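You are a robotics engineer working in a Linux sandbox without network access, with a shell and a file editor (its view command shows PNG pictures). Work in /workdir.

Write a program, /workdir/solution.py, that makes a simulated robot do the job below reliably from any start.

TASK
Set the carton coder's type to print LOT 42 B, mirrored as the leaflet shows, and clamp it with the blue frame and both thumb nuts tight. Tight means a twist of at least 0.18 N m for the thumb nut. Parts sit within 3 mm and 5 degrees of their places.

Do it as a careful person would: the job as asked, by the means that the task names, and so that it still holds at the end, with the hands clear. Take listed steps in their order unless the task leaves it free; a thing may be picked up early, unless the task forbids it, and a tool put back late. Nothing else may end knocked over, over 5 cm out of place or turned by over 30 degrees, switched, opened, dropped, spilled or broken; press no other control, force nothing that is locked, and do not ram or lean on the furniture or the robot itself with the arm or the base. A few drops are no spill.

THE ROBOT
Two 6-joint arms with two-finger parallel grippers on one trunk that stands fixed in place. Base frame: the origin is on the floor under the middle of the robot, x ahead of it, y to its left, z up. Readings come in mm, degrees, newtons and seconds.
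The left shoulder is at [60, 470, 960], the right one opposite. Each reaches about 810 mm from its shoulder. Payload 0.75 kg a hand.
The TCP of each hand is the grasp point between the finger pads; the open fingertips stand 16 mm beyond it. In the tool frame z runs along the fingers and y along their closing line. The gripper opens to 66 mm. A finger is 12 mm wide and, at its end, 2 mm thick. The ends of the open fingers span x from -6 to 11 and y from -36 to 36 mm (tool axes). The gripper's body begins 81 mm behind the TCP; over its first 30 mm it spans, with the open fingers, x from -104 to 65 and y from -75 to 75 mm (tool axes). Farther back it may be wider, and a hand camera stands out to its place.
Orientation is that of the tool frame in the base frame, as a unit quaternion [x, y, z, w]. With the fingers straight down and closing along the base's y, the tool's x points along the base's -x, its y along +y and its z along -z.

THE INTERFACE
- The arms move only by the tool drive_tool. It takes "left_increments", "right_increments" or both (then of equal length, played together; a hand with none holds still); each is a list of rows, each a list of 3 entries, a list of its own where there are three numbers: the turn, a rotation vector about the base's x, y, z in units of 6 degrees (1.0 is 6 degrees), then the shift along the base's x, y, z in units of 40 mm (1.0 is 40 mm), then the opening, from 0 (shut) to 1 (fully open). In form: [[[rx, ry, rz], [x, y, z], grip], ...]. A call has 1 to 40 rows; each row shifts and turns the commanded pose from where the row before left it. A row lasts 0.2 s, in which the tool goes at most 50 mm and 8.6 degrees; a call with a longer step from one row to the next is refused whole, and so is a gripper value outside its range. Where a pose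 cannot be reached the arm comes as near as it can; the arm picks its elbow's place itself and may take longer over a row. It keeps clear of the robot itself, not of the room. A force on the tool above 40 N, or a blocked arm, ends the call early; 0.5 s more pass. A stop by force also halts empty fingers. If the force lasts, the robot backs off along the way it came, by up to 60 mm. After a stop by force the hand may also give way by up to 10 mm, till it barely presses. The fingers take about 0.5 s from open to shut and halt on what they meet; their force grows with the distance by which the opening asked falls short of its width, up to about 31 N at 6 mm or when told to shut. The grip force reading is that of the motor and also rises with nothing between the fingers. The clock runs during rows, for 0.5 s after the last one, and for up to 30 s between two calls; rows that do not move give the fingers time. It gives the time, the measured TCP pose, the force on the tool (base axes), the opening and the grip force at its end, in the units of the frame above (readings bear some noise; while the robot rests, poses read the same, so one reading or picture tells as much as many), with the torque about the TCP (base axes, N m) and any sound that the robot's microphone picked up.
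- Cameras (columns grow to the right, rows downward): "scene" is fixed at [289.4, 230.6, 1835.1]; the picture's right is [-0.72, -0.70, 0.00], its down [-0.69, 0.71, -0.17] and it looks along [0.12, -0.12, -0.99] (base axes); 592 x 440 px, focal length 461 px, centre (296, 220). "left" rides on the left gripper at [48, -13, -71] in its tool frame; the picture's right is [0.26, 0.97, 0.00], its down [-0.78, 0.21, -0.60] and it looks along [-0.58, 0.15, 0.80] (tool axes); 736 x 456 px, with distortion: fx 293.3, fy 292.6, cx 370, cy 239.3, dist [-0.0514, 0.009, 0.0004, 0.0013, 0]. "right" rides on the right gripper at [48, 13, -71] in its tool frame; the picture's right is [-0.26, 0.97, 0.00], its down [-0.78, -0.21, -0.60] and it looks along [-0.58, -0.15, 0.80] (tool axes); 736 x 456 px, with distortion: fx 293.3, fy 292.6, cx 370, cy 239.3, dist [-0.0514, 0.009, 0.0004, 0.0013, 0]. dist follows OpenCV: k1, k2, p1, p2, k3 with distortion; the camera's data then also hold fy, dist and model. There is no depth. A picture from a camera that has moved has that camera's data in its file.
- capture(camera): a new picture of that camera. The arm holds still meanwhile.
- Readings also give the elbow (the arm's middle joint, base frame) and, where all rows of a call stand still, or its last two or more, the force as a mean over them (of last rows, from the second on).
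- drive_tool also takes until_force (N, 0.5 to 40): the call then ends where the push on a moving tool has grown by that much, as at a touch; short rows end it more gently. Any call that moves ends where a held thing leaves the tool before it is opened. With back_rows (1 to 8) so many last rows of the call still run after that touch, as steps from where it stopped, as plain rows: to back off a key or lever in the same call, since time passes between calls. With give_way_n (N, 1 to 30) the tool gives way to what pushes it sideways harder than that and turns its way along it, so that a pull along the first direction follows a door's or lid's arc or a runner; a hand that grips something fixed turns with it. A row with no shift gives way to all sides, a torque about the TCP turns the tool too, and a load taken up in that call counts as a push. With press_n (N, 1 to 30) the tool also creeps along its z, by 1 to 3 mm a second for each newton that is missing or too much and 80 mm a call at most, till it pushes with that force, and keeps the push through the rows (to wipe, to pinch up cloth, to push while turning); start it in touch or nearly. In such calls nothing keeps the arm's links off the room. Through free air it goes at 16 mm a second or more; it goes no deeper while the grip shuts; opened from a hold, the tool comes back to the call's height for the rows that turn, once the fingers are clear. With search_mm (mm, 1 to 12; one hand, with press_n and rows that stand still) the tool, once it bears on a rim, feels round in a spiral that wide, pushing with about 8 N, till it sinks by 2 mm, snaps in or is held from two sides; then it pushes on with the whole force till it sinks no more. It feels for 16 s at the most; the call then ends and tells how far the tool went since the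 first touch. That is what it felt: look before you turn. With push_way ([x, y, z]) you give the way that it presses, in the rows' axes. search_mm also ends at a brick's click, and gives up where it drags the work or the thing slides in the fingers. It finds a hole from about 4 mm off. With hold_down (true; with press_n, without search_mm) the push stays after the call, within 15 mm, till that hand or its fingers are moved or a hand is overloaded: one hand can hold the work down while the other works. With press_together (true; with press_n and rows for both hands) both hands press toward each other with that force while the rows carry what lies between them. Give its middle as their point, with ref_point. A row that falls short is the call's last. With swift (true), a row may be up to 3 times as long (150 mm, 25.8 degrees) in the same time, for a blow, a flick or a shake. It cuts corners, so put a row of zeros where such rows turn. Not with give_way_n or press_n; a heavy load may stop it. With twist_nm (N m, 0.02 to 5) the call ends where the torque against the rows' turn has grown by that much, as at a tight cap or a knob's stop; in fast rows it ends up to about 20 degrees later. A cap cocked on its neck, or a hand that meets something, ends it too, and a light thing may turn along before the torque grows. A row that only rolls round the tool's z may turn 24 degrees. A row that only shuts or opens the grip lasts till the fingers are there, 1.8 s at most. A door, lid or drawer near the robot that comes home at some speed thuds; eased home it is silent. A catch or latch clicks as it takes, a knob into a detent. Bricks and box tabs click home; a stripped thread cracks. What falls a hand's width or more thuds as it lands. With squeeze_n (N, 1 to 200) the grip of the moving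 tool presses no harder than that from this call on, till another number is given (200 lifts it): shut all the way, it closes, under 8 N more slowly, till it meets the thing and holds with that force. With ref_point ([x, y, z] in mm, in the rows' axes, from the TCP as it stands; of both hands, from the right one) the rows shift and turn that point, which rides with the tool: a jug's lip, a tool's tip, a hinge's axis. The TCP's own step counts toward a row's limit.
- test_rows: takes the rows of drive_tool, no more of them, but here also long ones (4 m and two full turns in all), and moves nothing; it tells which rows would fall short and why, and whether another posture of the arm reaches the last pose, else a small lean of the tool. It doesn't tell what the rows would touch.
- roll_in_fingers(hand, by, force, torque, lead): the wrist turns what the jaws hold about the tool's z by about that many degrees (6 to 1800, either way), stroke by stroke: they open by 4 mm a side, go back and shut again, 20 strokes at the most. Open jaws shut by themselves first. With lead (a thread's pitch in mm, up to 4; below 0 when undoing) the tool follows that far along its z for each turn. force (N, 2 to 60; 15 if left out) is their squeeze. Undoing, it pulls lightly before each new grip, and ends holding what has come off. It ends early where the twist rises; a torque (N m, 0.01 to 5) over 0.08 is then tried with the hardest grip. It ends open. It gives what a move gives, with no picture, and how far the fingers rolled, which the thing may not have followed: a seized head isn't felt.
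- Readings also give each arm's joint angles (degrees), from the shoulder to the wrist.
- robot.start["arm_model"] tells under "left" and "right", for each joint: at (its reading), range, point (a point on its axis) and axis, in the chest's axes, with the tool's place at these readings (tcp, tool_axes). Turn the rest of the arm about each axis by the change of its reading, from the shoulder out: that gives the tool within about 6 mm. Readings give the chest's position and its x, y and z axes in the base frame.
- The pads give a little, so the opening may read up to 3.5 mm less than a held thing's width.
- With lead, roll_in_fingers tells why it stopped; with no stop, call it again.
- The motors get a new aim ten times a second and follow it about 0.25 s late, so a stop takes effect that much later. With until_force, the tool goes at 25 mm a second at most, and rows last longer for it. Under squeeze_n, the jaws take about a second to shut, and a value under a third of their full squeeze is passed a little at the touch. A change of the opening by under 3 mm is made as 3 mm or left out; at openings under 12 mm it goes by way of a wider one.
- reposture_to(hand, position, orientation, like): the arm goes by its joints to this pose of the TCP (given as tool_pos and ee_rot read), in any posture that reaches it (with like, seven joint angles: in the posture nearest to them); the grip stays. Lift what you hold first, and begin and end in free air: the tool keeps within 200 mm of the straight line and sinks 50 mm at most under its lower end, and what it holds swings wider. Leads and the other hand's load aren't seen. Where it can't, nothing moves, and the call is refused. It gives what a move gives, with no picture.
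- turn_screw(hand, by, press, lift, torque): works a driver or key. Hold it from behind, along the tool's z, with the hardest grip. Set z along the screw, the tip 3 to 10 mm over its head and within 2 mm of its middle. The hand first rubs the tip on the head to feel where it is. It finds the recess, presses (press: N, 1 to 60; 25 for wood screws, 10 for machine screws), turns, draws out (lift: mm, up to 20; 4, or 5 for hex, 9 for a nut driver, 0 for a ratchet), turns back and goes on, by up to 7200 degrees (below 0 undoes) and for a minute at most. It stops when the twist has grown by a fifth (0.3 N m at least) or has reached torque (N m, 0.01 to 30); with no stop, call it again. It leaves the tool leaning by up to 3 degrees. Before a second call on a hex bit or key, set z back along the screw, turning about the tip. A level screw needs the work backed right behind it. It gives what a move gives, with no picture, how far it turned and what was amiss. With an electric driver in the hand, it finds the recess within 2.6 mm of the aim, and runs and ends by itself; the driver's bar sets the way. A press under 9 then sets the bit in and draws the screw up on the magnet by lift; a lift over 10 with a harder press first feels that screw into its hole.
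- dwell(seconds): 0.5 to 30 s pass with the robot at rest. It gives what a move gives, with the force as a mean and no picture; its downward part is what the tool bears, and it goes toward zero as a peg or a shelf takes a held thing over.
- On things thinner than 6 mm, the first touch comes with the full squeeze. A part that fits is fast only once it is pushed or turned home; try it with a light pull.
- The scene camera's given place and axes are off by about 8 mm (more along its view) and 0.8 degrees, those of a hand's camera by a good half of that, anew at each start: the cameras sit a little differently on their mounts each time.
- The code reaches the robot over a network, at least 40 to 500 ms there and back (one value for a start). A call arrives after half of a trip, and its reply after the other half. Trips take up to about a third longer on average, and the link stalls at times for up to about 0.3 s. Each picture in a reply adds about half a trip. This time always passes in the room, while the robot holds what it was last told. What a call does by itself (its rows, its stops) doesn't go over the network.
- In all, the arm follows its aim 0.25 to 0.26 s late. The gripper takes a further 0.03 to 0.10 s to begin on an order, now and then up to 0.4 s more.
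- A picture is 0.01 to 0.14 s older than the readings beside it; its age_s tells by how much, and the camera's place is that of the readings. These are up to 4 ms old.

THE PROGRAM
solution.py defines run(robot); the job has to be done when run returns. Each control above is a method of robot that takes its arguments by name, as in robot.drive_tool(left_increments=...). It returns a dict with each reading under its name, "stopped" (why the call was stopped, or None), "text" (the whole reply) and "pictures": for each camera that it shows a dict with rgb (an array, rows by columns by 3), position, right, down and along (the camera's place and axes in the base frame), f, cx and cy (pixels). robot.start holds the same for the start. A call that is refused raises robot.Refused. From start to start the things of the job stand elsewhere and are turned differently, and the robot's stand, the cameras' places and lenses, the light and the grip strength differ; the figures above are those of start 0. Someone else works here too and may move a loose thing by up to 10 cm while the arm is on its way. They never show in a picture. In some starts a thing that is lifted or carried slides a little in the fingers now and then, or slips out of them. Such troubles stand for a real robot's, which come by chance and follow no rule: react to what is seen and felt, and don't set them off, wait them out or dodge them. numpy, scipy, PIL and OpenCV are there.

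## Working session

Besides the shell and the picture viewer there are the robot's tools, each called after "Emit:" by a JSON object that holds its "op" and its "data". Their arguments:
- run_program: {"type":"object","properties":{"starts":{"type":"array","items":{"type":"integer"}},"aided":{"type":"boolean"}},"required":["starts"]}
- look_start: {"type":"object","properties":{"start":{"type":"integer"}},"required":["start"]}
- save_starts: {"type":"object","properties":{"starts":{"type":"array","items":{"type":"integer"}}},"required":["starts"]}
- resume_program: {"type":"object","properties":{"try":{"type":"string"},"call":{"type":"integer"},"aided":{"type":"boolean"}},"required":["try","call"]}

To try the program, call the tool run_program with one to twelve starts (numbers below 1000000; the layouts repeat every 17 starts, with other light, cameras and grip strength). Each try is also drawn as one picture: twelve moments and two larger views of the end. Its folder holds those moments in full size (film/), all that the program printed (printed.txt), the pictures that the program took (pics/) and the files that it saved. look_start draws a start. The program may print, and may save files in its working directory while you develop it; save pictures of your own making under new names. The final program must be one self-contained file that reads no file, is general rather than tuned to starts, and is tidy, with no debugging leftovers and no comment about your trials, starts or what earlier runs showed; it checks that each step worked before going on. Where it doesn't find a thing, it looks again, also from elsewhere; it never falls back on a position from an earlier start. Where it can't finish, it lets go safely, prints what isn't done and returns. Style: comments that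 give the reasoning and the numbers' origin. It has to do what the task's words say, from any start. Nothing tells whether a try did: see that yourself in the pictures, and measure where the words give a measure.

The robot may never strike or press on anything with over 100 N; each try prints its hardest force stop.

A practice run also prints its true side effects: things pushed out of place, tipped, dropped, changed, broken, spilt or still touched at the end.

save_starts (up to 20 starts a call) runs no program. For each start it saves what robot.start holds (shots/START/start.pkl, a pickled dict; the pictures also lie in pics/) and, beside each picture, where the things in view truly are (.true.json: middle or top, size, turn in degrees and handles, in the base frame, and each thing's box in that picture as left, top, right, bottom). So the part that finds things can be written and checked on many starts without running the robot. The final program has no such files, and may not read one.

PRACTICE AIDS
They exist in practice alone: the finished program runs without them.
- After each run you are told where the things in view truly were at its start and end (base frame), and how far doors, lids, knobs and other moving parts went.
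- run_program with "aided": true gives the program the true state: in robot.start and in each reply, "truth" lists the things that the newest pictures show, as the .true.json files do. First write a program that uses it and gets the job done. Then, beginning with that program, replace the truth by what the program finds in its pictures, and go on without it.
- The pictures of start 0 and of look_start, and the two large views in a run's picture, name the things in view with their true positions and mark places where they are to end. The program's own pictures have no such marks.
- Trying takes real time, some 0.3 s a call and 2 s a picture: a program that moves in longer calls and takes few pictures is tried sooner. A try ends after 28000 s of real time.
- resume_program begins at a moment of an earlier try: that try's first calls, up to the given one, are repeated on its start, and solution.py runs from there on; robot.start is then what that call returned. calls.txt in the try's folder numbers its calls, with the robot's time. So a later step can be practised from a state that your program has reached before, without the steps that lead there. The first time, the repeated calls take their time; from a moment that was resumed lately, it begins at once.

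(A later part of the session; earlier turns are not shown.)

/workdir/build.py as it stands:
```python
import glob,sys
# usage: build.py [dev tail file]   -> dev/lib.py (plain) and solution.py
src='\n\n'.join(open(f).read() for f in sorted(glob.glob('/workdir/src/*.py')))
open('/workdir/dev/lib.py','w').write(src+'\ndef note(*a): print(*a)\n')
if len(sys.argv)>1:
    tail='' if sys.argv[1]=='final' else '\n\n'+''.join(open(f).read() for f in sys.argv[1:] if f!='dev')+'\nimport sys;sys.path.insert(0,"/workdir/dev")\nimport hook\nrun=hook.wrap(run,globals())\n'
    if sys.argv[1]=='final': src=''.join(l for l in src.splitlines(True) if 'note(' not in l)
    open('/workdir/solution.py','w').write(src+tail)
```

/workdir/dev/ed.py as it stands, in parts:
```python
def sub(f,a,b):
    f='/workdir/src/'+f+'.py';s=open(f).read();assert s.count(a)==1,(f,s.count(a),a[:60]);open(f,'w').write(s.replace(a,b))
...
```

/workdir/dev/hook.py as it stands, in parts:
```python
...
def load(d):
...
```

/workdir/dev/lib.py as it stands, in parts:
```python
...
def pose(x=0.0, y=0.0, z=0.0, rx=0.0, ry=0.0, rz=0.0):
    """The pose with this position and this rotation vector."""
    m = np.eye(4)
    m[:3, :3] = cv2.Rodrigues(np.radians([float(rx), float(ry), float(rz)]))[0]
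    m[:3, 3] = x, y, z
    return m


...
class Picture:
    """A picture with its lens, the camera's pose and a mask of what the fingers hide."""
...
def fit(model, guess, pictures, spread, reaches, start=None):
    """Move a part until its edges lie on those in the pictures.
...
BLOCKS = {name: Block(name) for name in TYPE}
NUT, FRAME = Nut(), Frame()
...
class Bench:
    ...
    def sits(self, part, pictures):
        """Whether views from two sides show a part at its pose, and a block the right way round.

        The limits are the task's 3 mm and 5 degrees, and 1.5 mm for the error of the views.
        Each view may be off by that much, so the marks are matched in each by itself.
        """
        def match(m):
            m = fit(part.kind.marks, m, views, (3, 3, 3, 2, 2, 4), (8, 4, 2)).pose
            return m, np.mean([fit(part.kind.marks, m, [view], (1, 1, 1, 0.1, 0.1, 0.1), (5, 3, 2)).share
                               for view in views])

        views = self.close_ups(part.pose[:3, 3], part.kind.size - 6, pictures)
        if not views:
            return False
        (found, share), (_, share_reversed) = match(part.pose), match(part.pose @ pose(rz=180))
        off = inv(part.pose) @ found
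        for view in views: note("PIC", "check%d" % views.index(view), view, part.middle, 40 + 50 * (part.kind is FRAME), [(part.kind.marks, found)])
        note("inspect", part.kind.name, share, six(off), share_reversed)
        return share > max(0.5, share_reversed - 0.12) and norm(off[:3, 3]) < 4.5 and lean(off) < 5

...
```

```bash
cd /workdir && cat src/a_geo.py src/d_arm.py
```

```text
"""Set the carton coder's type to LOT 42 B and clamp it with the frame and both thumb nuts.

The arms are soft and their readings are some degrees off, so everything is placed by the
hand cameras: each arm is first calibrated against the type holder, each part is measured
where it lies and again in the fingers, and the last millimetre is left to the arm's give.

Units are mm, degrees, N and N m.  A pose is a 4 x 4 matrix.  Part sizes were measured on
the parts with the calibrated hand cameras; arm and gripper sizes are from the robot's data.
"""
from collections import namedtuple

import cv2
import numpy as np
from numpy.linalg import inv, norm
from scipy.optimize import least_squares
from scipy.spatial.transform import Rotation


class Trouble(Exception):
    """A step did not work; the message says what was seen or felt."""


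class Resisted(Trouble):
    """A turn ended at the twist that it was limited to."""


# ---------------------------------------------------------------- geometry

def pose(x=0.0, y=0.0, z=0.0, rx=0.0, ry=0.0, rz=0.0):
    """The pose with this position and this rotation vector."""
    m = np.eye(4)
    m[:3, :3] = cv2.Rodrigues(np.radians([float(rx), float(ry), float(rz)]))[0]
    m[:3, 3] = x, y, z
    return m


def six(m):
    """Position and rotation vector of a pose: the inverse of pose()."""
    return np.r_[m[:3, 3], np.degrees(Rotation.from_matrix(m[:3, :3]).as_rotvec())]


def apply(m, points):
    return np.asarray(points, float) @ m[:3, :3].T + m[:3, 3]


def shifted(m, by):
    """The pose (or stack of poses) moved along the base axes."""
    m = np.array(m)
    m[..., :3, 3] += by
    return m


def raised(m, by):
    return shifted(m, (0, 0, by))


def lean(m):
    """Angle between the pose's z axis and the vertical."""
    return np.degrees(np.arccos(np.clip(m[..., 2, 2], -1, 1)))


def heading(v):
    return np.degrees(np.arctan2(v[..., 1], v[..., 0]))


def unit(v):
    return v / (norm(v, axis=-1, keepdims=True) + 1e-12)


def turn_onto(a, b):
    """The shortest rotation that takes direction a to direction b."""
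    a, b = unit(np.asarray(a, float)), unit(np.asarray(b, float))
    axis = np.cross(a, b)
    return pose(0, 0, 0, *unit(axis) * np.degrees(np.arctan2(norm(axis), a @ b)))


def box(x0, x1, y0, y1, z0, z1):
    return np.array([(x, y, z) for x in (x0, x1) for y in (y0, y1) for z in (z0, z1)], float)


def circle(radius, z, x=0.0, count=24):
    a = np.arange(count) * 2 * np.pi / count
    return np.c_[x + radius * np.cos(a), radius * np.sin(a), np.full(count, float(z))]


def rectangle(half_x, half_y, z):
    return np.array([(-half_x, -half_y, z), (half_x, -half_y, z),
                     (half_x, half_y, z), (-half_x, half_y, z)], float)


# ---------------------------------------------------------------- arm kinematics
# Joints: azimuth, shoulder, elbow, forearm roll, wrist pitch, tool spin.  The lengths and
# the crank in the upper arm follow from the joint axes in robot.start["arm_model"].

SHOULDER = {"left": np.array([60.0, 470.0, 960.0]), "right": np.array([60.0, -470.0, 960.0])}
UPPER_ARM, CRANK, FOREARM, HAND = 305.85, 11.25, 300.0, 199.8


def about(axis, angles):
    """Rotation matrices about the y (1) or z (2) axis, for any array of angles."""
    a = np.radians(angles)
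    i, j = (axis + 1) % 3, (axis + 2) % 3
    r = np.zeros(np.shape(a) + (3, 3))
    r[..., axis, axis] = 1
    r[..., i, i] = r[..., j, j] = np.cos(a)
    r[..., j, i] = np.sin(a)
    r[..., i, j] = -np.sin(a)
    return r


def forward(side, q):
    """Tool pose(s) for joint angles."""
    q = np.moveaxis(np.asarray(q, float), -1, 0)
    base = about(2, q[0])
    forearm = base @ about(1, q[1] + q[2])
    tool = forearm @ about(2, q[3]) @ about(1, q[4]) @ about(2, q[5])
    m = np.zeros(tool.shape[:-2] + (4, 4))
    m[..., :3, :3], m[..., 3, 3] = tool, 1
    m[..., :3, 3] = (SHOULDER[side] + UPPER_ARM * (base @ about(1, q[1] + CRANK))[..., 2]
                     + FOREARM * forearm[..., 2] + HAND * tool[..., 2])
    return m


def inverse(side, m):
    """Joint angles (elbow up) for tool pose(s); out of reach, the elbow comes out straight."""
    w = m[..., :3, 3] - HAND * m[..., :3, 2] - SHOULDER[side]
    cosine = ((w * w).sum(-1) - UPPER_ARM ** 2 - FOREARM ** 2) / (2 * UPPER_ARM * FOREARM)
    bend = np.arccos(np.clip(cosine, -1, 1))
    upper = (np.arctan2(norm(w[..., :2], axis=-1), w[..., 2])
             - np.arctan2(FOREARM * np.sin(bend), UPPER_ARM + FOREARM * np.cos(bend)))
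    q1, q2, q3 = heading(w), np.degrees(upper) - CRANK, np.degrees(bend) + CRANK
    r = np.swapaxes(about(2, q1) @ about(1, q2 + q3), -1, -2) @ m[..., :3, :3]
    spin = np.degrees(np.arctan2(r[..., 2, 1], -r[..., 2, 0]))
    return np.stack([q1, q2, q3, heading(r[..., 2]), lean(r), spin], -1)
# ---------------------------------------------------------------- one arm and its camera

FULL_OPENING = 66.0
# Corners of the finger on the tool's +y side, with its pad at y = 0.
FINGER = np.array([(8, 0, 15), (-2, 0, 15), (8.5, 1.9, 15), (20, 27.6, -43), (-30, 8, -64),
                   (22, 8, -64), (29, 60, -46), (-30, 60, -70)], float)
FINGER_EDGES = edges_between([(14.21, 14.74, -14), (7, -0.1, 14.9), (-1.3, -0.2, 14)],
                             [(8.48, 1.89, 15), (-1, -0.21, 14.54), (-15.74, 3.89, -25)], "black", 1.5)


def on_finger(points, opening, sign):
    return (points + (0, opening / 2, 0)) * (1, sign, 1)


def step_sizes(tools):
    """Shifts and turns from each pose of a sequence to the next."""
    turns = Rotation.from_matrix(tools[1:, :3, :3] @ np.swapaxes(tools[:-1, :3, :3], 1, 2))
    return np.diff(tools[:, :3, 3], axis=0), np.degrees(turns.as_rotvec())


def between(a, b, count=12):
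    """Poses on the straight way from a to b."""
    step = six(inv(a) @ b)
    return np.array([a @ pose(*step * t) for t in np.linspace(0, 1, count)])


def lag_terms(q, ways):
    """The factors of each joint's sag and friction: 1, load, way of turning, way times load.

    The load is the torque of the arm's weight, about 1 with the links held out level.
    """
    forearm = about(1, q[1] + q[2])
    hand = forearm @ about(2, q[3]) @ about(1, q[4])
    moment = np.cross(hand[:, 2], (0, 0, -1))
    elbow = forearm[0, 2] + 0.25 * hand[0, 2]
    shoulder = 0.6 * np.sin(np.radians(q[1] + CRANK)) + 0.5 * elbow
    load = np.array([0, shoulder, elbow, moment @ forearm[:, 2], moment @ hand[:, 1], 0])
    return np.array([np.ones(6), load, ways, ways * abs(load)])


# Degrees of lag for each of these factors and each joint, as measured on this type of arm.
TYPICAL_LAG = np.array([(0, 0.05, 0, 0, 0, 0), (0, -1.42, -0.5, -0.5, -0.48, 0),
                        (0.34, 0.1, 0.35, 0.1, 0.08, 0.28), (0, 0.68, 0.07, 0, 0, 0)])
STIFFNESS = np.array([80, 80, 80, 10, 10, 10])       # N m a radian: torque read against lag


class Arm:
    """Moves one arm in true poses: its readings corrected by the calibrated joint offsets.

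    Each joint comes to rest behind its command by a sag plus or minus its friction,
    according to the way it last turned.  Both are learnt from every free move (with a
    Kalman filter) and added to the commands.
    """

    def __init__(self, robot, side):
        self.robot, self.side = robot, side
        self.offsets = np.zeros(6)
        self.read(robot.start)
        self.mount = inv(self.tool) @ Picture(robot.start["pictures"][side]).camera
        self.lag = TYPICAL_LAG.copy()
        self.lag_doubt = np.diag(np.repeat([0.1, 0.15, 0.06, 0.07], 6) ** 2)
        self.aim = None              # the command, as joint angles; None while it isn't known
        self.grip = 1.0
        self.held = self.hold = None     # the part in the fingers and its pose in the tool frame
        self.grip_index = None           # which of its kind's grips that is
        self.parked = False
        self.finger_mount = self.window = None      # set by measure_mount

    def read(self, reply):
        signs = (-1, 1, 1, -1, 1, -1) if self.side == "left" else 1
        angles = np.delete(reply[self.side + "_joint angles"], 2) * signs
        m = forward(self.side, angles)
        m[:3, 3] = reply[self.side + "_tool_pos"]       # ten times finer than the angles
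        self.reading = inverse(self.side, m)
        self.opening = reply[self.side + "_grip_width"]

    @property
    def joints(self):
        return self.reading + self.offsets

    @property
    def tool(self):
        return forward(self.side, self.joints)

    # ---- moving

    def call(self, control, **arguments):
        try:
            reply = getattr(self.robot, control)(**arguments)
        except self.robot.Refused as refusal:
            raise Trouble(f"the {self.side} arm refused a move: {refusal}") from None
        self.read(reply)
        return reply

    def command(self, m):
        """Set the command outright (drive_tool only adds to it), so that it is known."""
        self.call("reposture_to", hand=self.side, position=m[:3, 3].tolist(),
                  orientation=Rotation.from_matrix(m[:3, :3]).as_quat().tolist())
        self.aim = inverse(self.side, m)
        self.lag[0] = TYPICAL_LAG[0]         # this term had taken up the drift of the old command
        self.lag_doubt[:6, :6] += 0.15 ** 2 * np.eye(6)

    def drive(self, rows, **limits):
        reply = self.call("drive_tool", **{self.side + "_increments": rows}, **limits)
        why = reply["stopped"] or "out of reach" * ("out of reach" in reply["text"])
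        if why:
            self.aim = None
            raise (Resisted if "torque grew" in why else Trouble)(f"the {self.side} arm halted: {why}")

    def send(self, aims, **limits):
        """Play joint commands as rows."""
        chain = [self.aim]
        for aim in aims:
            shift, turn = step_sizes(forward(self.side, [chain[-1], aim]))
            pieces = 1 + int(max(norm(shift) / 47, norm(turn) / 8.1))    # a row: 50 mm, 8.6 degrees
            chain += list(np.linspace(chain[-1], aim, pieces + 1)[1:])
        rows = [[(turn / 6).tolist(), (shift / 40).tolist(), self.grip]
                for shift, turn in zip(*step_sizes(forward(self.side, chain)))]
        self.aim = None
        for first in range(0, len(rows), 40):
            self.drive(rows[first:first + 40], **limits)
        self.aim = chain[-1]

    def lag_at(self, q, ways):
        return (self.lag * lag_terms(q, ways + np.zeros(6))).sum(0)

    def hold_here(self):
        """After the robot has changed the command by itself, make it the present pose."""
        self.command(forward(self.side, self.reading + self.lag_at(self.joints, 0)))

    def aims_along(self, path, pace, ways):
        """Joint commands for a dense path of true joint angles, and the ways the joints end on."""
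        shifts, turns = step_sizes(forward(self.side, path))
        rows = np.r_[0, np.cumsum(np.maximum(norm(shifts, axis=1) / 42, norm(turns, axis=1) / 7.6))] / pace
        # Easing out makes the joints stop alike each time, which the learnt lag relies on.
        steps = [0.4] + [1] * int(np.ceil(rows[-1] - 1.3)) + [0.6, 0.24, 0.06, 0]
        aims, before = [], path[0]
        for mark in np.cumsum(steps) / sum(steps) * rows[-1]:
            q = np.array([np.interp(mark, rows, column) for column in path.T])
            ways = np.clip(ways + (q - before) / 0.1, -1, 1)
            aims.append(q - self.offsets + self.lag_at(q, ways))
            before = q
        return aims, ways

    @property
    def ways(self):
        """Where each joint stands within its friction, from -1 to 1."""
        sag, full = self.lag_at(self.joints, 0), self.lag_at(self.joints, 1)
        return np.clip((self.aim - self.reading - sag) / np.maximum(full - sag, 0.05), -1, 1)

    def follow(self, path, pace=1.0, free=True, **limits):
        """Go along a path of true joint angles; `free` if it ends touching nothing."""
        self.parked = False
        if self.aim is None:
            self.hold_here()
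        aims, ways = self.aims_along(path, pace, self.ways)
        self.send(aims, **limits)
        if free and norm(self.miss(forward(self.side, path[-1]))) < 7:
            self.learn_lag(path[-1], ways)
        elif free:
            note("far off", self.miss(forward(self.side, path[-1])))
            self.aim = None

    def jacobian(self, q):
        """The tool's shift and turn for a degree of each joint."""
        return np.hstack(step_sizes(forward(self.side, q + 0.01 * np.tri(7, 6, -1)))).T / 0.01

    def pressing(self, newtons):
        """What to add to the joint angles to push straight down.

        Merely aiming too deep would also push the hand outward, by half as much.
        """
        levers = np.degrees(self.jacobian(self.joints)[2]) / 1000
        return -np.degrees(newtons * levers / STIFFNESS)

    def learn_lag(self, q, ways):
        jacobian = self.jacobian(q)
        h = jacobian @ np.hstack([np.diag(term) for term in lag_terms(q, ways)])
        noise = np.diag([0.6] * 3 + [0.2] * 3) ** 2        # the robot's rounding of its command
        self.lag_doubt[:6, :6] += 0.03 ** 2 * np.eye(6)
        gain = self.lag_doubt @ h.T @ inv(h @ self.lag_doubt @ h.T + noise)
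        self.lag += (gain @ jacobian @ (q - self.joints)).reshape(4, 6)
        self.lag_doubt -= gain @ h @ self.lag_doubt

    def line(self, target, pace=0.4, free=True):
        self.follow(inverse(self.side, between(self.tool, target)), pace, free)

    def wring(self, path, **limits):
        """Turn something that guides the hand, without making up for the joints' lag.

        The stop on twist is dependable only in rows that all turn about the same axis.
        """
        if self.aim is None:
            self.hold_here()
        self.send(self.aim + path[1:] - path[0], **limits)

    def relax(self):
        """Stop pushing, so that the hand does not spring aside when the jaws open."""
        if self.aim is not None:
            self.send([self.reading + self.lag_at(self.joints, 0)])

    def miss(self, target):
        """How far the pads are from where the target pose has them."""
        return apply(self.tool, PAD) - apply(target, PAD)

    def settle(self, target, within=1.2):
        """Close in on a pose.  The robot rounds its command to about 1 mm, so that is the limit."""
        for _ in range(4):
            if norm(self.miss(target) * (1, 1, 0.7)) < within:
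                break
            self.line(target)
        if norm(self.miss(target)) > within + 3:
            raise Trouble(f"the {self.side} hand is held up {norm(self.miss(target)):.0f} mm from its aim")

    def set_opening(self, opening):
        self.grip = min(opening / FULL_OPENING, 1.0)
        self.drive([[[0, 0, 0], [0, 0, 0], self.grip]] * 2)

    def shut_on(self, name, width):
        """Grip a thing of this width; the pads give up to 3.5 mm."""
        self.set_opening(0)
        if not width - 4.5 < self.opening < width + 1.5:
            raise Trouble(f"the jaws shut to {self.opening:.0f} mm on the {name}, not to {width:.0f}")

    # ---- seeing

    def look(self):
        """A new picture, with the fingers masked and the camera at its calibrated place."""
        picture = Picture(self.robot.capture(camera=self.side)["pictures"][self.side])
        picture.camera = self.mount
        for sign in (-1, 1):
            picture.hide(on_finger(FINGER, self.opening, sign))
        picture.arm, picture.reading = self, self.reading
        picture.camera = self.tool @ self.mount
        return picture

    def measure_mount(self):
        """Find where the camera sits on the hand from the outline of the open fingers."""
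        fingers = [Edges(on_finger(FINGER_EDGES.points, self.opening, sign),
                         FINGER_EDGES.ways * (sign, 1, sign), "black") for sign in (-1, 1)]
        picture = Picture(self.robot.capture(camera=self.side)["pictures"][self.side])
        picture.camera = self.mount
        starts = np.mgrid[-12:13:6, -12:13:6, -12:13:8].reshape(3, -1).T      # three times the usual error
        found = max((fit(lambda _: fingers, pose(*start), [picture], (6, 6, 6, 0.3, 0.3, 0.3), (16, 8, 4, 2))
                     for start in starts), key=lambda f: f.count)
        if found.share < 0.75:           # one finger alone makes up to 0.65
            return False
        self.mount = self.finger_mount = inv(found.pose) @ self.mount
        self.window = picture            # what the camera can see, in the tool frame
        picture.camera = self.mount
        for sign in (-1, 1):
            picture.hide(on_finger(FINGER, FULL_OPENING, sign))
        return True

    def would_see(self, tools, points):
        """For each tool pose, which of the points the camera would have in view."""
        return self.window.sees((points - tools[:, None, :3, 3]) @ tools[:, :3, :3])


# ---------------------------------------------------------------- reach and room

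def lattice(xs, ys, zs, radius):
    return [(x, y, z, radius) for x in xs for y in ys for z in zs]


# The hand as balls (x, y, z, radius) in the tool frame.  One finger, as FINGER:
FINGER_BALLS = np.array(
    lattice((-2, 3, 8), [1], [15], 1) + lattice((-3, 3, 8), [2.7], [8], 2.4)
    + lattice((-5, 1, 7), [5], [-1], 4) + lattice((-6, 7), [8.5], [-13], 6.5)
    + lattice((-9, 8), [13], [-28], 9) + lattice((-12, 10), [19], [-46], 13)
    + lattice((-14, 12), [25], [-68], 18))
# The slide rail, the camera, the box on the other side of the hand, the motor and the wrist:
HAND_BALLS = np.array(
    lattice((-25, 25), (-57, -19, 19, 57), [-98], 24) + lattice([50], (-14, 14), [-84], 24)
    + lattice((-72, -98), (-17, 17), [-126], 25) + lattice([0], [0], (-150, -200), 50))

BERTH = 8.0          # the body keeps this much farther off than the fingers: the type board's height

Obstacle = namedtuple("Obstacle", "into half")      # a box: base-to-box transform, half sizes


def obstacle(m, corners):
    low, high = corners.min(0), corners.max(0)
    return Obstacle(inv(m @ pose(*(low + high) / 2)), (high - low) / 2)


def distance(points, obstacles):
    """From each point to the nearest obstacle; below zero inside one."""
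    flat = np.reshape(points, (-1, 3))
    nearest = np.full(len(flat), np.inf)
    for into, half in obstacles:
        x, y, z = (abs(apply(into, flat)) - half).T
        outside = np.sqrt(x.clip(0) ** 2 + y.clip(0) ** 2 + z.clip(0) ** 2)
        nearest = np.minimum(nearest, outside + np.maximum(np.maximum(x, y), z).clip(None, 0))
    return nearest.reshape(np.shape(points)[:-1])


def clearance(tools, opening, obstacles, load=()):
    """For each tool pose, the least gap between the obstacles and the hand with its load."""
    balls = np.vstack([(FINGER_BALLS + (0, opening / 2, 0, 0)) * (1, sign, 1, 1) for sign in (-1, 1)]
                      + [HAND_BALLS + (0, 0, 0, BERTH)] + [(*corner, 0) for corner in load])
    centres = balls[:, :3] @ np.swapaxes(tools[:, :3, :3], 1, 2) + tools[:, None, :3, 3]
    return (distance(centres, obstacles) - balls[:, 3]).min(1, initial=np.inf)


# The joints' ranges less 3 to 5 degrees for their lag.  The elbow (straight at 11 degrees)
# and the wrist (straight at 0) are kept bent, as the arm loses a direction there.
JOINT_LOW = np.array([-170, -100, 36, -170, 10, -171])
JOINT_HIGH = np.array([170, 66, 170, 170, 122, 171])
JOINT_EASE = np.array([10, 5, 14, 10, 12, 10])


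def strain(arm, tools):
    """0 for poses that the arm takes with ease, 1 a joint at its limit, infinite beyond."""
    q = inverse(arm.side, tools) - arm.offsets
    room = np.minimum(q - JOINT_LOW, JOINT_HIGH - q) / JOINT_EASE
    return np.where((room > 0).all(-1), ((1 - room).clip(0) ** 2).sum(-1), np.inf)
```

```bash
cd /workdir && cat src/b_vision.py
```

```text
# ---------------------------------------------------------------- pictures and edge fitting

class Picture:
    """A picture with its lens, the camera's pose and a mask of what the fingers hide."""

    def __init__(self, data):
        self.rgb = np.asarray(data["rgb"])
        self.size = np.array(self.rgb.shape[1::-1])
        self.focal = np.array([data["f"], data.get("fy", data["f"])], float)
        self.centre = np.array([data["cx"], data["cy"]], float)
        self.dist = np.array(data.get("dist", np.zeros(5)), float)
        u, _, v = np.linalg.svd(np.array([data["right"], data["down"], data["along"]]).T)
        self.camera = pose(*data["position"])
        self.camera[:3, :3] = u @ v
        self.clear = np.ones(self.rgb.shape[:2], np.uint8)
        cv2.rectangle(self.clear, (0, 0), tuple(map(int, self.size - 1)), 0, 6)
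        self.channels = {}

    def channel(self, name):
        """One number a pixel, high where the picture has the named quality."""
        if name not in self.channels:
            r, g, b = cv2.split(cv2.GaussianBlur(self.rgb.astype(np.float32), (0, 0), 0.7))
            self.channels[name] = CHANNELS[name](r, g, b).astype(np.float32)
        return self.channels[name]

    def project(self, points):
        """Pixels of base-frame points; what is behind the camera lands far outside."""
        p = (np.asarray(points, float) - self.camera[:3, 3]) @ self.camera[:3, :3]
        depth = np.maximum(p[..., 2], 0.4 * norm(p[..., :2], axis=-1) + 1e-6)
        x, y = p[..., 0] / depth, p[..., 1] / depth
        k1, k2, p1, p2, k3 = self.dist
        r = x * x + y * y
        gain = 1 + r * (k1 + r * (k2 + r * k3))
        return self.centre + self.focal * np.stack(
            [x * gain + 2 * p1 * x * y + p2 * (r + 2 * x * x),
             y * gain + 2 * p2 * x * y + p1 * (r + 2 * y * y)], -1)

    def rays(self, pixels):
        """Base-frame directions in which these pixels look."""
        lens = np.diag([*self.focal, 1])
        lens[:2, 2] = self.centre
        flat = cv2.undistortPoints(np.array(pixels, float).reshape(-1, 1, 2), lens, self.dist)
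        return unit(np.c_[flat[:, 0], np.ones(len(flat))]) @ self.camera[:3, :3].T

    def on_level(self, pixels, z):
        """Where the pixels' rays meet the level plane at height z."""
        d = self.rays(pixels)
        return self.camera[:3, 3] + d * (z - self.camera[2, 3]) / np.minimum(d[:, 2:], -1e-3)

    def sees(self, points):
        return sample(self.clear, self.project(points), cv2.INTER_NEAREST) > 0

    def hide(self, points, margin=2):
        """Mask the convex solid with these corners."""
        hull = cv2.convexHull(self.project(points).round().astype(np.int32))
        cv2.fillConvexPoly(self.clear, hull, 0)
        cv2.polylines(self.clear, [hull], True, 0, 2 * margin)


def dark_share(r, g, b):
    """1 for black plastic, 0 for the table, which is most of a picture's brighter half."""
    level = np.maximum(np.maximum(r, g), b)
    return np.clip((0.68 - level / np.percentile(level[::4, ::4], 80)) / 0.25, 0, 1)


# The first four are linear in the colours, so that blur does not move their edges.
# The others run from 0 to 1 and say what a pixel is made of, whatever the light.
CHANNELS = {
    "red": lambda r, g, b: r,
    "black": lambda r, g, b: -np.maximum(np.maximum(r, g), b),
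    "yellow": lambda r, g, b: (r + g) / 2 - b,
    "blue": lambda r, g, b: b - r,
    "brass": lambda r, g, b: (np.clip(((g - b) / (g + 15) - 0.16) / 0.25, 0, 1)
                              * np.clip(((g - b) / (abs(r - b) + 1) - 0.53) / 0.1, 0, 1)),
    "paint": lambda r, g, b: np.clip(((b - r) / (b + 15) - 0.4) / 0.15, 0, 1),
    "dark": lambda r, g, b: dark_share(r, g, b) * np.clip((0.3 - abs(r - b) / (g + 40)) / 0.1, 0, 1),
    "bare": lambda r, g, b: (1 - dark_share(r, g, b)) * (abs(r - b) < 0.25 * g),
}


def sample(image, pixels, how=cv2.INTER_LINEAR):
    """The image's values at these pixels, 0 outside it."""
    pixels = np.asarray(pixels, np.float32)
    if not pixels.size:
        return np.zeros(pixels.shape[:-1], image.dtype)
    grid = pixels.reshape(len(pixels) if pixels.ndim > 1 else 1, -1, 2)
    return cv2.remap(image, grid, None, how).reshape(pixels.shape[:-1] + image.shape[2:])


# Points on a part's edges with the edges' directions.  Seen from the camera, the named
# channel is higher to the left of an edge: inside an outline that runs anticlockwise.
# The real edge may stray from the model by `rough` mm.
Edges = namedtuple("Edges", "points ways channel rough", defaults=[0.4])
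# A fitted pose, the share of its visible edge points that were found where it puts them,
# their number, and the information matrix of its six numbers (in the part's own axes).
Fit = namedtuple("Fit", "pose share count information")


def edges_between(starts, ends, channel, step):
    starts, ends = np.asarray(starts, float), np.asarray(ends, float)
    counts = np.maximum(1, norm(ends - starts, axis=1) // step).astype(int)
    which = np.repeat(np.arange(len(counts)), counts)
    part = (np.arange(len(which)) - (np.cumsum(counts) - counts)[which] + 0.5) / counts[which]
    span = (ends - starts)[which]
    return Edges(starts[which] + span * part[:, None], unit(span), channel)


def loop(corners, channel, step):
    return edges_between(corners, np.roll(corners, -1, 0), channel, step)


def only(edges, keep):
    return edges._replace(points=edges.points[keep], ways=edges.ways[keep])


def reverse(edges):
    return edges._replace(ways=-edges.ways)


def faces_eye(edges, eye):
    """Whether the upright wall below each point of a level, anticlockwise rim is in view."""
    return np.cross(edges.ways, eye - edges.points)[:, 2] < 0


def with_walls(edges, eye, drop):
    """The outline of a low raised shape: its foot where a wall shows, else its rim."""
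    return edges._replace(points=edges.points - np.outer(faces_eye(edges, eye), (0, 0, drop)))


def skyline(solid, eye):
    """The corners of a convex solid that make its outline, anticlockwise as the eye sees it."""
    local = (solid - eye) @ turn_onto((0, 0, 1), solid.mean(0) - eye + 1e-3)[:3, :3]
    flat = (local[:, :2] / np.maximum(local[:, 2:], 1)).astype(np.float32)
    return solid[cv2.convexHull(flat, clockwise=True, returnPoints=False)[:, 0]]


def in_line_with(corners, eye, points):
    """Whether the points are seen within the outline with these corners."""
    inward = unit(np.cross(np.roll(corners, -1, 0) - eye, corners - eye))
    return ((points - eye) @ inward.T > -0.15).all(1)


def outline(solids, eye, channel, step):
    """The common outline of several convex solids."""
    lines = [skyline(solid, eye) for solid in solids]
    found = []
    for line in lines:
        edges = loop(line, channel, step)
        for other in lines:
            if other is not line:
                outside = edges.points + 0.5 * unit(np.cross(edges.ways, eye - edges.points))
                edges = only(edges, ~in_line_with(other, eye, outside))
        found.append(edges)
    return found


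def moved(model, m):
    """The same model of edges in a frame in which the part has pose m."""
    return lambda eye: [edges._replace(points=apply(m, edges.points), ways=edges.ways @ m[:3, :3].T)
                        for edges in model(apply(inv(m), eye))]


def in_picture(picture, m, edges):
    """Pixels of a part's edge points and the normals there, toward the higher side."""
    pixels = picture.project(apply(m, edges.points))
    along = unit(picture.project(apply(m, edges.points + 0.1 * edges.ways)) - pixels)
    return pixels, along[:, ::-1] * (1, -1)


def find_edges(picture, m, edges, reach):
    """Look up to `reach` pixels to both sides of each visible edge point for the real edge.

    Returns the points, the pixels found, the normals, and whether there was any contrast.
    """
    edges = only(edges, picture.sees(apply(m, edges.points)))
    pixels, normals = in_picture(picture, m, edges)
    steps = np.arange(-reach - 1, reach + 1.01, 0.5)
    line = pixels[:, None] + normals[:, None] * steps[:, None]
    aside = normals[:, None, ::-1] * (-1, 1)
    profile = sum(sample(picture.channel(edges.channel), line + k * aside) for k in (-1, 0, 1)) / 3
    slope = (profile[:, 2:] - profile[:, :-2]) * sample(picture.clear, line[:, 1:-1], cv2.INTER_NEAREST)
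    steps = steps[1:-1]
    best = np.argmax((slope * np.exp(-0.5 * (steps / reach) ** 2))[:, 1:-1], 1) + 1
    before, peak, after = (slope[np.arange(len(best)), best + k] for k in (-1, 0, 1))
    fine = np.clip(0.5 * (before - after) / np.minimum(before - 2 * peak + after, -1e-6), -1, 1)
    found = pixels + normals * (steps[best] + 0.5 * fine)[:, None]
    return edges.points, found, normals, peak > 4        # grain makes slopes of 1 to 2


def fit(model, guess, pictures, spread, reaches, start=None):
    """Move a part until its edges lie on those in the pictures.

    `model(eye)` gives the part's edges as seen from a place in its own frame.  `spread` is
    how far (3 mm and 3 degree values, own axes) the part is likely to be from the guess.
    The search begins at the guess unless another start is given.
    """
    m, prior = guess if start is None else start, np.diag(1 / np.square(np.asarray(spread, float)))
    for reach in reaches:
        marks = [(picture, edges.rough, *find_edges(picture, m, edges, reach)) for picture in pictures
                 for edges in model(apply(inv(m), picture.camera[:3, 3]))]
        for _ in range(4):
            rows = []
            for picture, rough, points, found, normals, seen in marks:
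                pixels = picture.project(apply(m, points + 0.1 * np.eye(4, 3)[:, None]))
                pull = ((pixels[:3] - pixels[3]) * normals).sum(2).T / 0.1       # pixels a mm
                rows.append((((found - pixels[3]) * normals).sum(1), seen,
                             np.c_[pull, np.radians(np.cross(points, pull))],
                             np.maximum(1, rough * norm(pull, axis=1))))
            misses, contrast, slopes, allowed = map(np.concatenate, zip(*rows))
            weights = contrast / (1 + (misses / np.maximum(reach / 4, allowed / 2)) ** 2)   # strays count little
            information = slopes.T * weights @ slopes
            m = m @ pose(*np.linalg.solve(
                information + prior, slopes.T * weights @ misses - prior @ six(inv(guess) @ m)))
    good = contrast & (abs(misses) < allowed)
    return Fit(m, good.sum() / max(len(good), 1), int(good.sum()), information)
```

```bash
cd /workdir && ls runs | tail -32 | tr '\n' ' '; cat dev/pics.py dev/ed.py; ls tmp/*.py | tr '\n' ' '; df -h . | tail -1; cat o w v
```

```text
031_start14 031_start15 031_start16 031_start5 031_start8 032_start1 032_start10 032_start12 032_start14 032_start16 032_start27 032_start3 032_start9 033_start12 034_start11 034_start25 034_start27 034_start3 034_start4 034_start40 035_start27 035_start40 035_start41 035_start43 035_start46 035_start47 036_start41 036_start46 036_start48 036_start49 036_start50 036_start51 import sys,glob;sys.path.insert(0,'/workdir/dev')
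from dbg import *
import lib,hook
def pics(run,a,b):
    "job state and the calibrated pictures of calls a..b"
    d=sorted(glob.glob('/workdir/runs/*'+run))[-1]
    ns=sorted(int(f.split('state')[-1][:-4]) for f in glob.glob(d+'/state*.pkl'))
    j=hook.restore(vars(lib),run,max([n for n in ns if n<=a] or ns[:1]));P=[]
    for n,(name,k,r) in enumerate(hook.load(d)):
        if n>b: break
        if not isinstance(r,dict): continue
        if name=='capture':
            if n>=a and k['camera']!='scene':
                arm=j.arms[k['camera']=='right'];arm.robot=type('R',(),{'capture':staticmethod(lambda camera:r)});p=arm.look();p.n=n;p.truth=r.get('truth');P.append(p)
        else:
            for arm in j.arms: arm.read(r)
    return j,P
def sub(f,a,b):
    f='/workdir/src/'+f+'.py';s=open(f).read();assert s.count(a)==1,(f,s.count(a),a[:60]);open(f,'w').write(s.replace(a,b))
def span(f,a,z,b):
    "replace from a up to (not including) z"
    f='/workdir/src/'+f+'.py';s=open(f).read();assert s.count(a)==1,(f,s.count(a),a[:60]);i=s.index(a);j=s.index(z,i+1) if z else len(s);open(f,'w').write(s[:i]+b+s[j:])
tmp/b1.py tmp/b2.py tmp/c1.py tmp/c2.py tmp/e.py tmp/e1.py tmp/e2.py tmp/e3.py tmp/e4.py tmp/e5.py tmp/f1.py tmp/f10.py tmp/f40.py tmp/fr.py tmp/g1.py tmp/g2.py tmp/g3.py tmp/g4.py tmp/h0.py tmp/h1.py tmp/h2.py tmp/h3.py tmp/h4.py tmp/k0.py tmp/k1.py tmp/k2.py tmp/k3.py tmp/k4.py tmp/k5.py tmp/kp.py tmp/l1.py tmp/lag0.py tmp/lag1.py tmp/lag2.py tmp/lst.py tmp/m0.py tmp/m1.py tmp/m2.py tmp/ne.py tmp/ne2.py tmp/nv.py tmp/p0.py tmp/p1.py tmp/p2.py tmp/p3.py tmp/q1.py tmp/r.py tmp/r0.py tmp/s0.py tmp/s1.py tmp/s2.py tmp/v1.py tmp/v2.py /dev/vda        252G   45G   37G  56% /
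#!/bin/bash
# o RUN [grep -v pattern] [tail]
d=$(ls -d /workdir/runs/*$1 | tail -1); echo "== $d"
grep -Ev "\] (holder|${2:-zzzz})" $d/out.txt | sed -E 's/array\(//g; s/ +/ /g; s/\[ /[/g' | cut -c1-170 | tail -${3:-200}
#!/bin/bash
# w RUN a b [grep -v]
./o $1 "TW|at grip|STATE|REPLY|${4:-zzz}" 9000 | awk -F'[][ ]' -v a=$2 -v b=$3 '$2>=a && $2<=b' | sed -E 's/^\[([0-9]+) [0-9]+s\]/\1/'
#!/usr/bin/env python3
# v RUN|dry pattern cols [size]  -> tmp/a.png
import sys,glob,re,cv2,numpy as np
d='/workdir/tmp/dry' if sys.argv[1]=='dry' else sorted(glob.glob('/workdir/runs/*'+sys.argv[1]))[-1]
F=[f for f in sorted(glob.glob(d+'/v*.jpg')) if re.search(sys.argv[2],f.split('/')[-1])];c=int(sys.argv[3]);s=int(sys.argv[4]) if len(sys.argv)>4 else 400
I=[cv2.resize(cv2.imread(f),(s,s),interpolation=cv2.INTER_AREA) for f in F]
while len(I)%c:I.append(I[0]*0)
cv2.imwrite('/workdir/tmp/a.png',np.vstack([np.hstack(I[i:i+c]) for i in range(0,len(I),c)]));print(len(F))
```

```bash
cd /workdir && cat > tmp/sh.py <<'E'
import sys,glob,pickle;sys.path.insert(0,'/workdir/dev')
import numpy as np
from lib import *
from collections import defaultdict
K={**BLOCKS,'nut':NUT,'frame':FRAME}
R=defaultdict(list);W=[]
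for d in sorted(glob.glob('/workdir/runs/03[1-6]_*')):
    try:f=open(d+'/near.pkl','rb')
    except: continue
    last=None
    while 1:
        try: n,tag,pv,ms,tool,tr=pickle.load(f)
        except Exception: break
        if not tag.startswith('check'): continue
        p=Picture.__new__(Picture);p.__dict__.update(pv);p.channels={}
        name,m=ms[0]
        s=lambda k,m:fit(k.marks,m,[p],(1,1,1,.1,.1,.1),(5,3,2)).share
        cur=(s(K[name],m),s(K[name],m@pose(rz=180)))
        if tag=='check1' and last: R[name].append(((cur[0]+last[0])/2,(cur[1]+last[1])/2,d[-12:],n))
        last=cur if tag=='check0' else None
for k,v in R.items():
    a=np.array([x[0] for x in v]);print(k,len(a),np.percentile(a,[0,2,10,50,90]).round(2),'rev',np.percentile([x[1] for x in v],[50,90,100]).round(2))
    print('   ',[(round(x[0],2),x[2],x[3]) for x in sorted(v)[:7]])
E
python3 build.py; timeout 550 python3 tmp/sh.py 2>&1 | sed 's/np.float64//g'
```

```text
LOT 232 [0.   0.85 0.88 0.95 0.99] rev [0.61 0.62 0.64]
    [((0.0), '/036_start46', 195), ((0.0), '/036_start51', 133), ((0.81), '/036_start48', 667), ((0.84), '/035_start40', 373), ((0.85), '/034_start40', 401), ((0.85), '/035_start40', 411), ((0.85), '/036_start50', 564)]
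4 187 [0.9  0.91 0.93 0.98 1.  ] rev [0.2  0.23 0.28]
    [((0.9), '/035_start40', 287), ((0.91), '/035_start40', 460), ((0.91), '/034_start40', 847), ((0.91), '/035_start40', 199), ((0.91), '/035_start40', 267), ((0.91), '/036_start49', 377), ((0.91), '/034_start40', 401)]
2 150 [0.89 0.9  0.93 0.97 1.  ] rev [0.38 0.47 0.56]
    [((0.89), '/035_start40', 373), ((0.89), 's/034_start4', 421), ((0.89), '/035_start43', 416), ((0.9), '/031_start16', 131), ((0.9), '/034_start11', 520), ((0.9), 's/034_start4', 477), ((0.91), '/031_start14', 139)]
B 109 [0.9  0.91 0.94 0.99 1.  ] rev [0.65 0.71 0.84]
    [((0.9), '/035_start47', 465), ((0.91), '/036_start51', 417), ((0.91), '/035_start27', 412), ((0.92), '/036_start50', 318), ((0.92), '/035_start41', 700), ((0.93), 's/034_start3', 491), ((0.93), 's/034_start4', 421)]
frame 68 [0.85 0.86 0.88 0.99 1.  ] rev [0.99 1.   1.  ]
    [((0.85), '/034_start40', 944), ((0.86), '/034_start40', 1047), ((0.86), '/034_start40', 802), ((0.86), '/034_start40', 890), ((0.86), '/034_start40', 762), ((0.87), '/036_start48', 671), ((0.88), '/035_start40', 415)]
nut 87 [0.14 0.21 0.42 0.87 0.94] rev [0.87 0.94 0.99]
    [((0.14), 's/034_start4', 542), ((0.21), 's/034_start4', 538), ((0.21), '/034_start27', 701), ((0.21), '/034_start27', 705), ((0.23), '/034_start25', 596), ((0.24), 's/034_start4', 632), ((0.26), '/034_start27', 539)]
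```

```bash
cd /workdir && cat >> tmp/sh.py <<'E'
print([(round(x[0],2),x[2][-11:],x[3]) for x in sorted(R['nut'])[7:30]])
E
sed -i "s/if not tag.startswith('check'): continue/if not tag.startswith('check') or ms[0][0]!='nut': continue/" tmp/sh.py; timeout 550 python3 tmp/sh.py 2>&1 | sed 's/np.float64//g'
```

```text
nut 87 [0.14 0.21 0.42 0.87 0.94] rev [0.87 0.94 0.99]
    [((0.14), 's/034_start4', 542), ((0.21), 's/034_start4', 538), ((0.21), '/034_start27', 701), ((0.21), '/034_start27', 705), ((0.23), '/034_start25', 596), ((0.24), 's/034_start4', 632), ((0.26), '/034_start27', 539)]
[((0.27), '034_start27', 543), ((0.28), '/034_start4', 628), ((0.52), '034_start25', 600), ((0.64), '034_start40', 717), ((0.7), '031_start13', 598), ((0.74), '035_start27', 629), ((0.76), '036_start41', 534), ((0.76), '034_start11', 573), ((0.77), '031_start13', 578), ((0.78), '036_start41', 515), ((0.78), '/031_start8', 411), ((0.78), '031_start13', 815), ((0.79), '036_start48', 745), ((0.79), '036_start51', 608), ((0.8), '032_start12', 520), ((0.8), '/032_start9', 595), ((0.81), '032_start12', 743), ((0.81), '/031_start8', 553), ((0.82), '035_start41', 972), ((0.82), '/031_start1', 380), ((0.83), '032_start10', 920), ((0.83), '/031_start5', 507), ((0.84), '036_start49', 535)]
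```

```bash
cd /workdir && python3 - <<'E'
import sys;sys.path.insert(0,'dev')
from ed import *
sub('e_bench','''        return share > max(0.5, share_reversed - 0.12) and''','''        least = 0.5 if part.kind is NUT else 0.72        # knurls are rough; a wrong letter gets 0.66
        return share > max(least, share_reversed - 0.12) and''')
E
rm -f runs/02*/near.pkl runs/02*/views.pkl runs/02*/state*.pkl runs/01*/*.pkl runs/00*/*.pkl; cp -r src tmp/src_036; python3 build.py dev; df -h . | tail -1
```

```text
/dev/vda        252G   36G   46G  44% /
```

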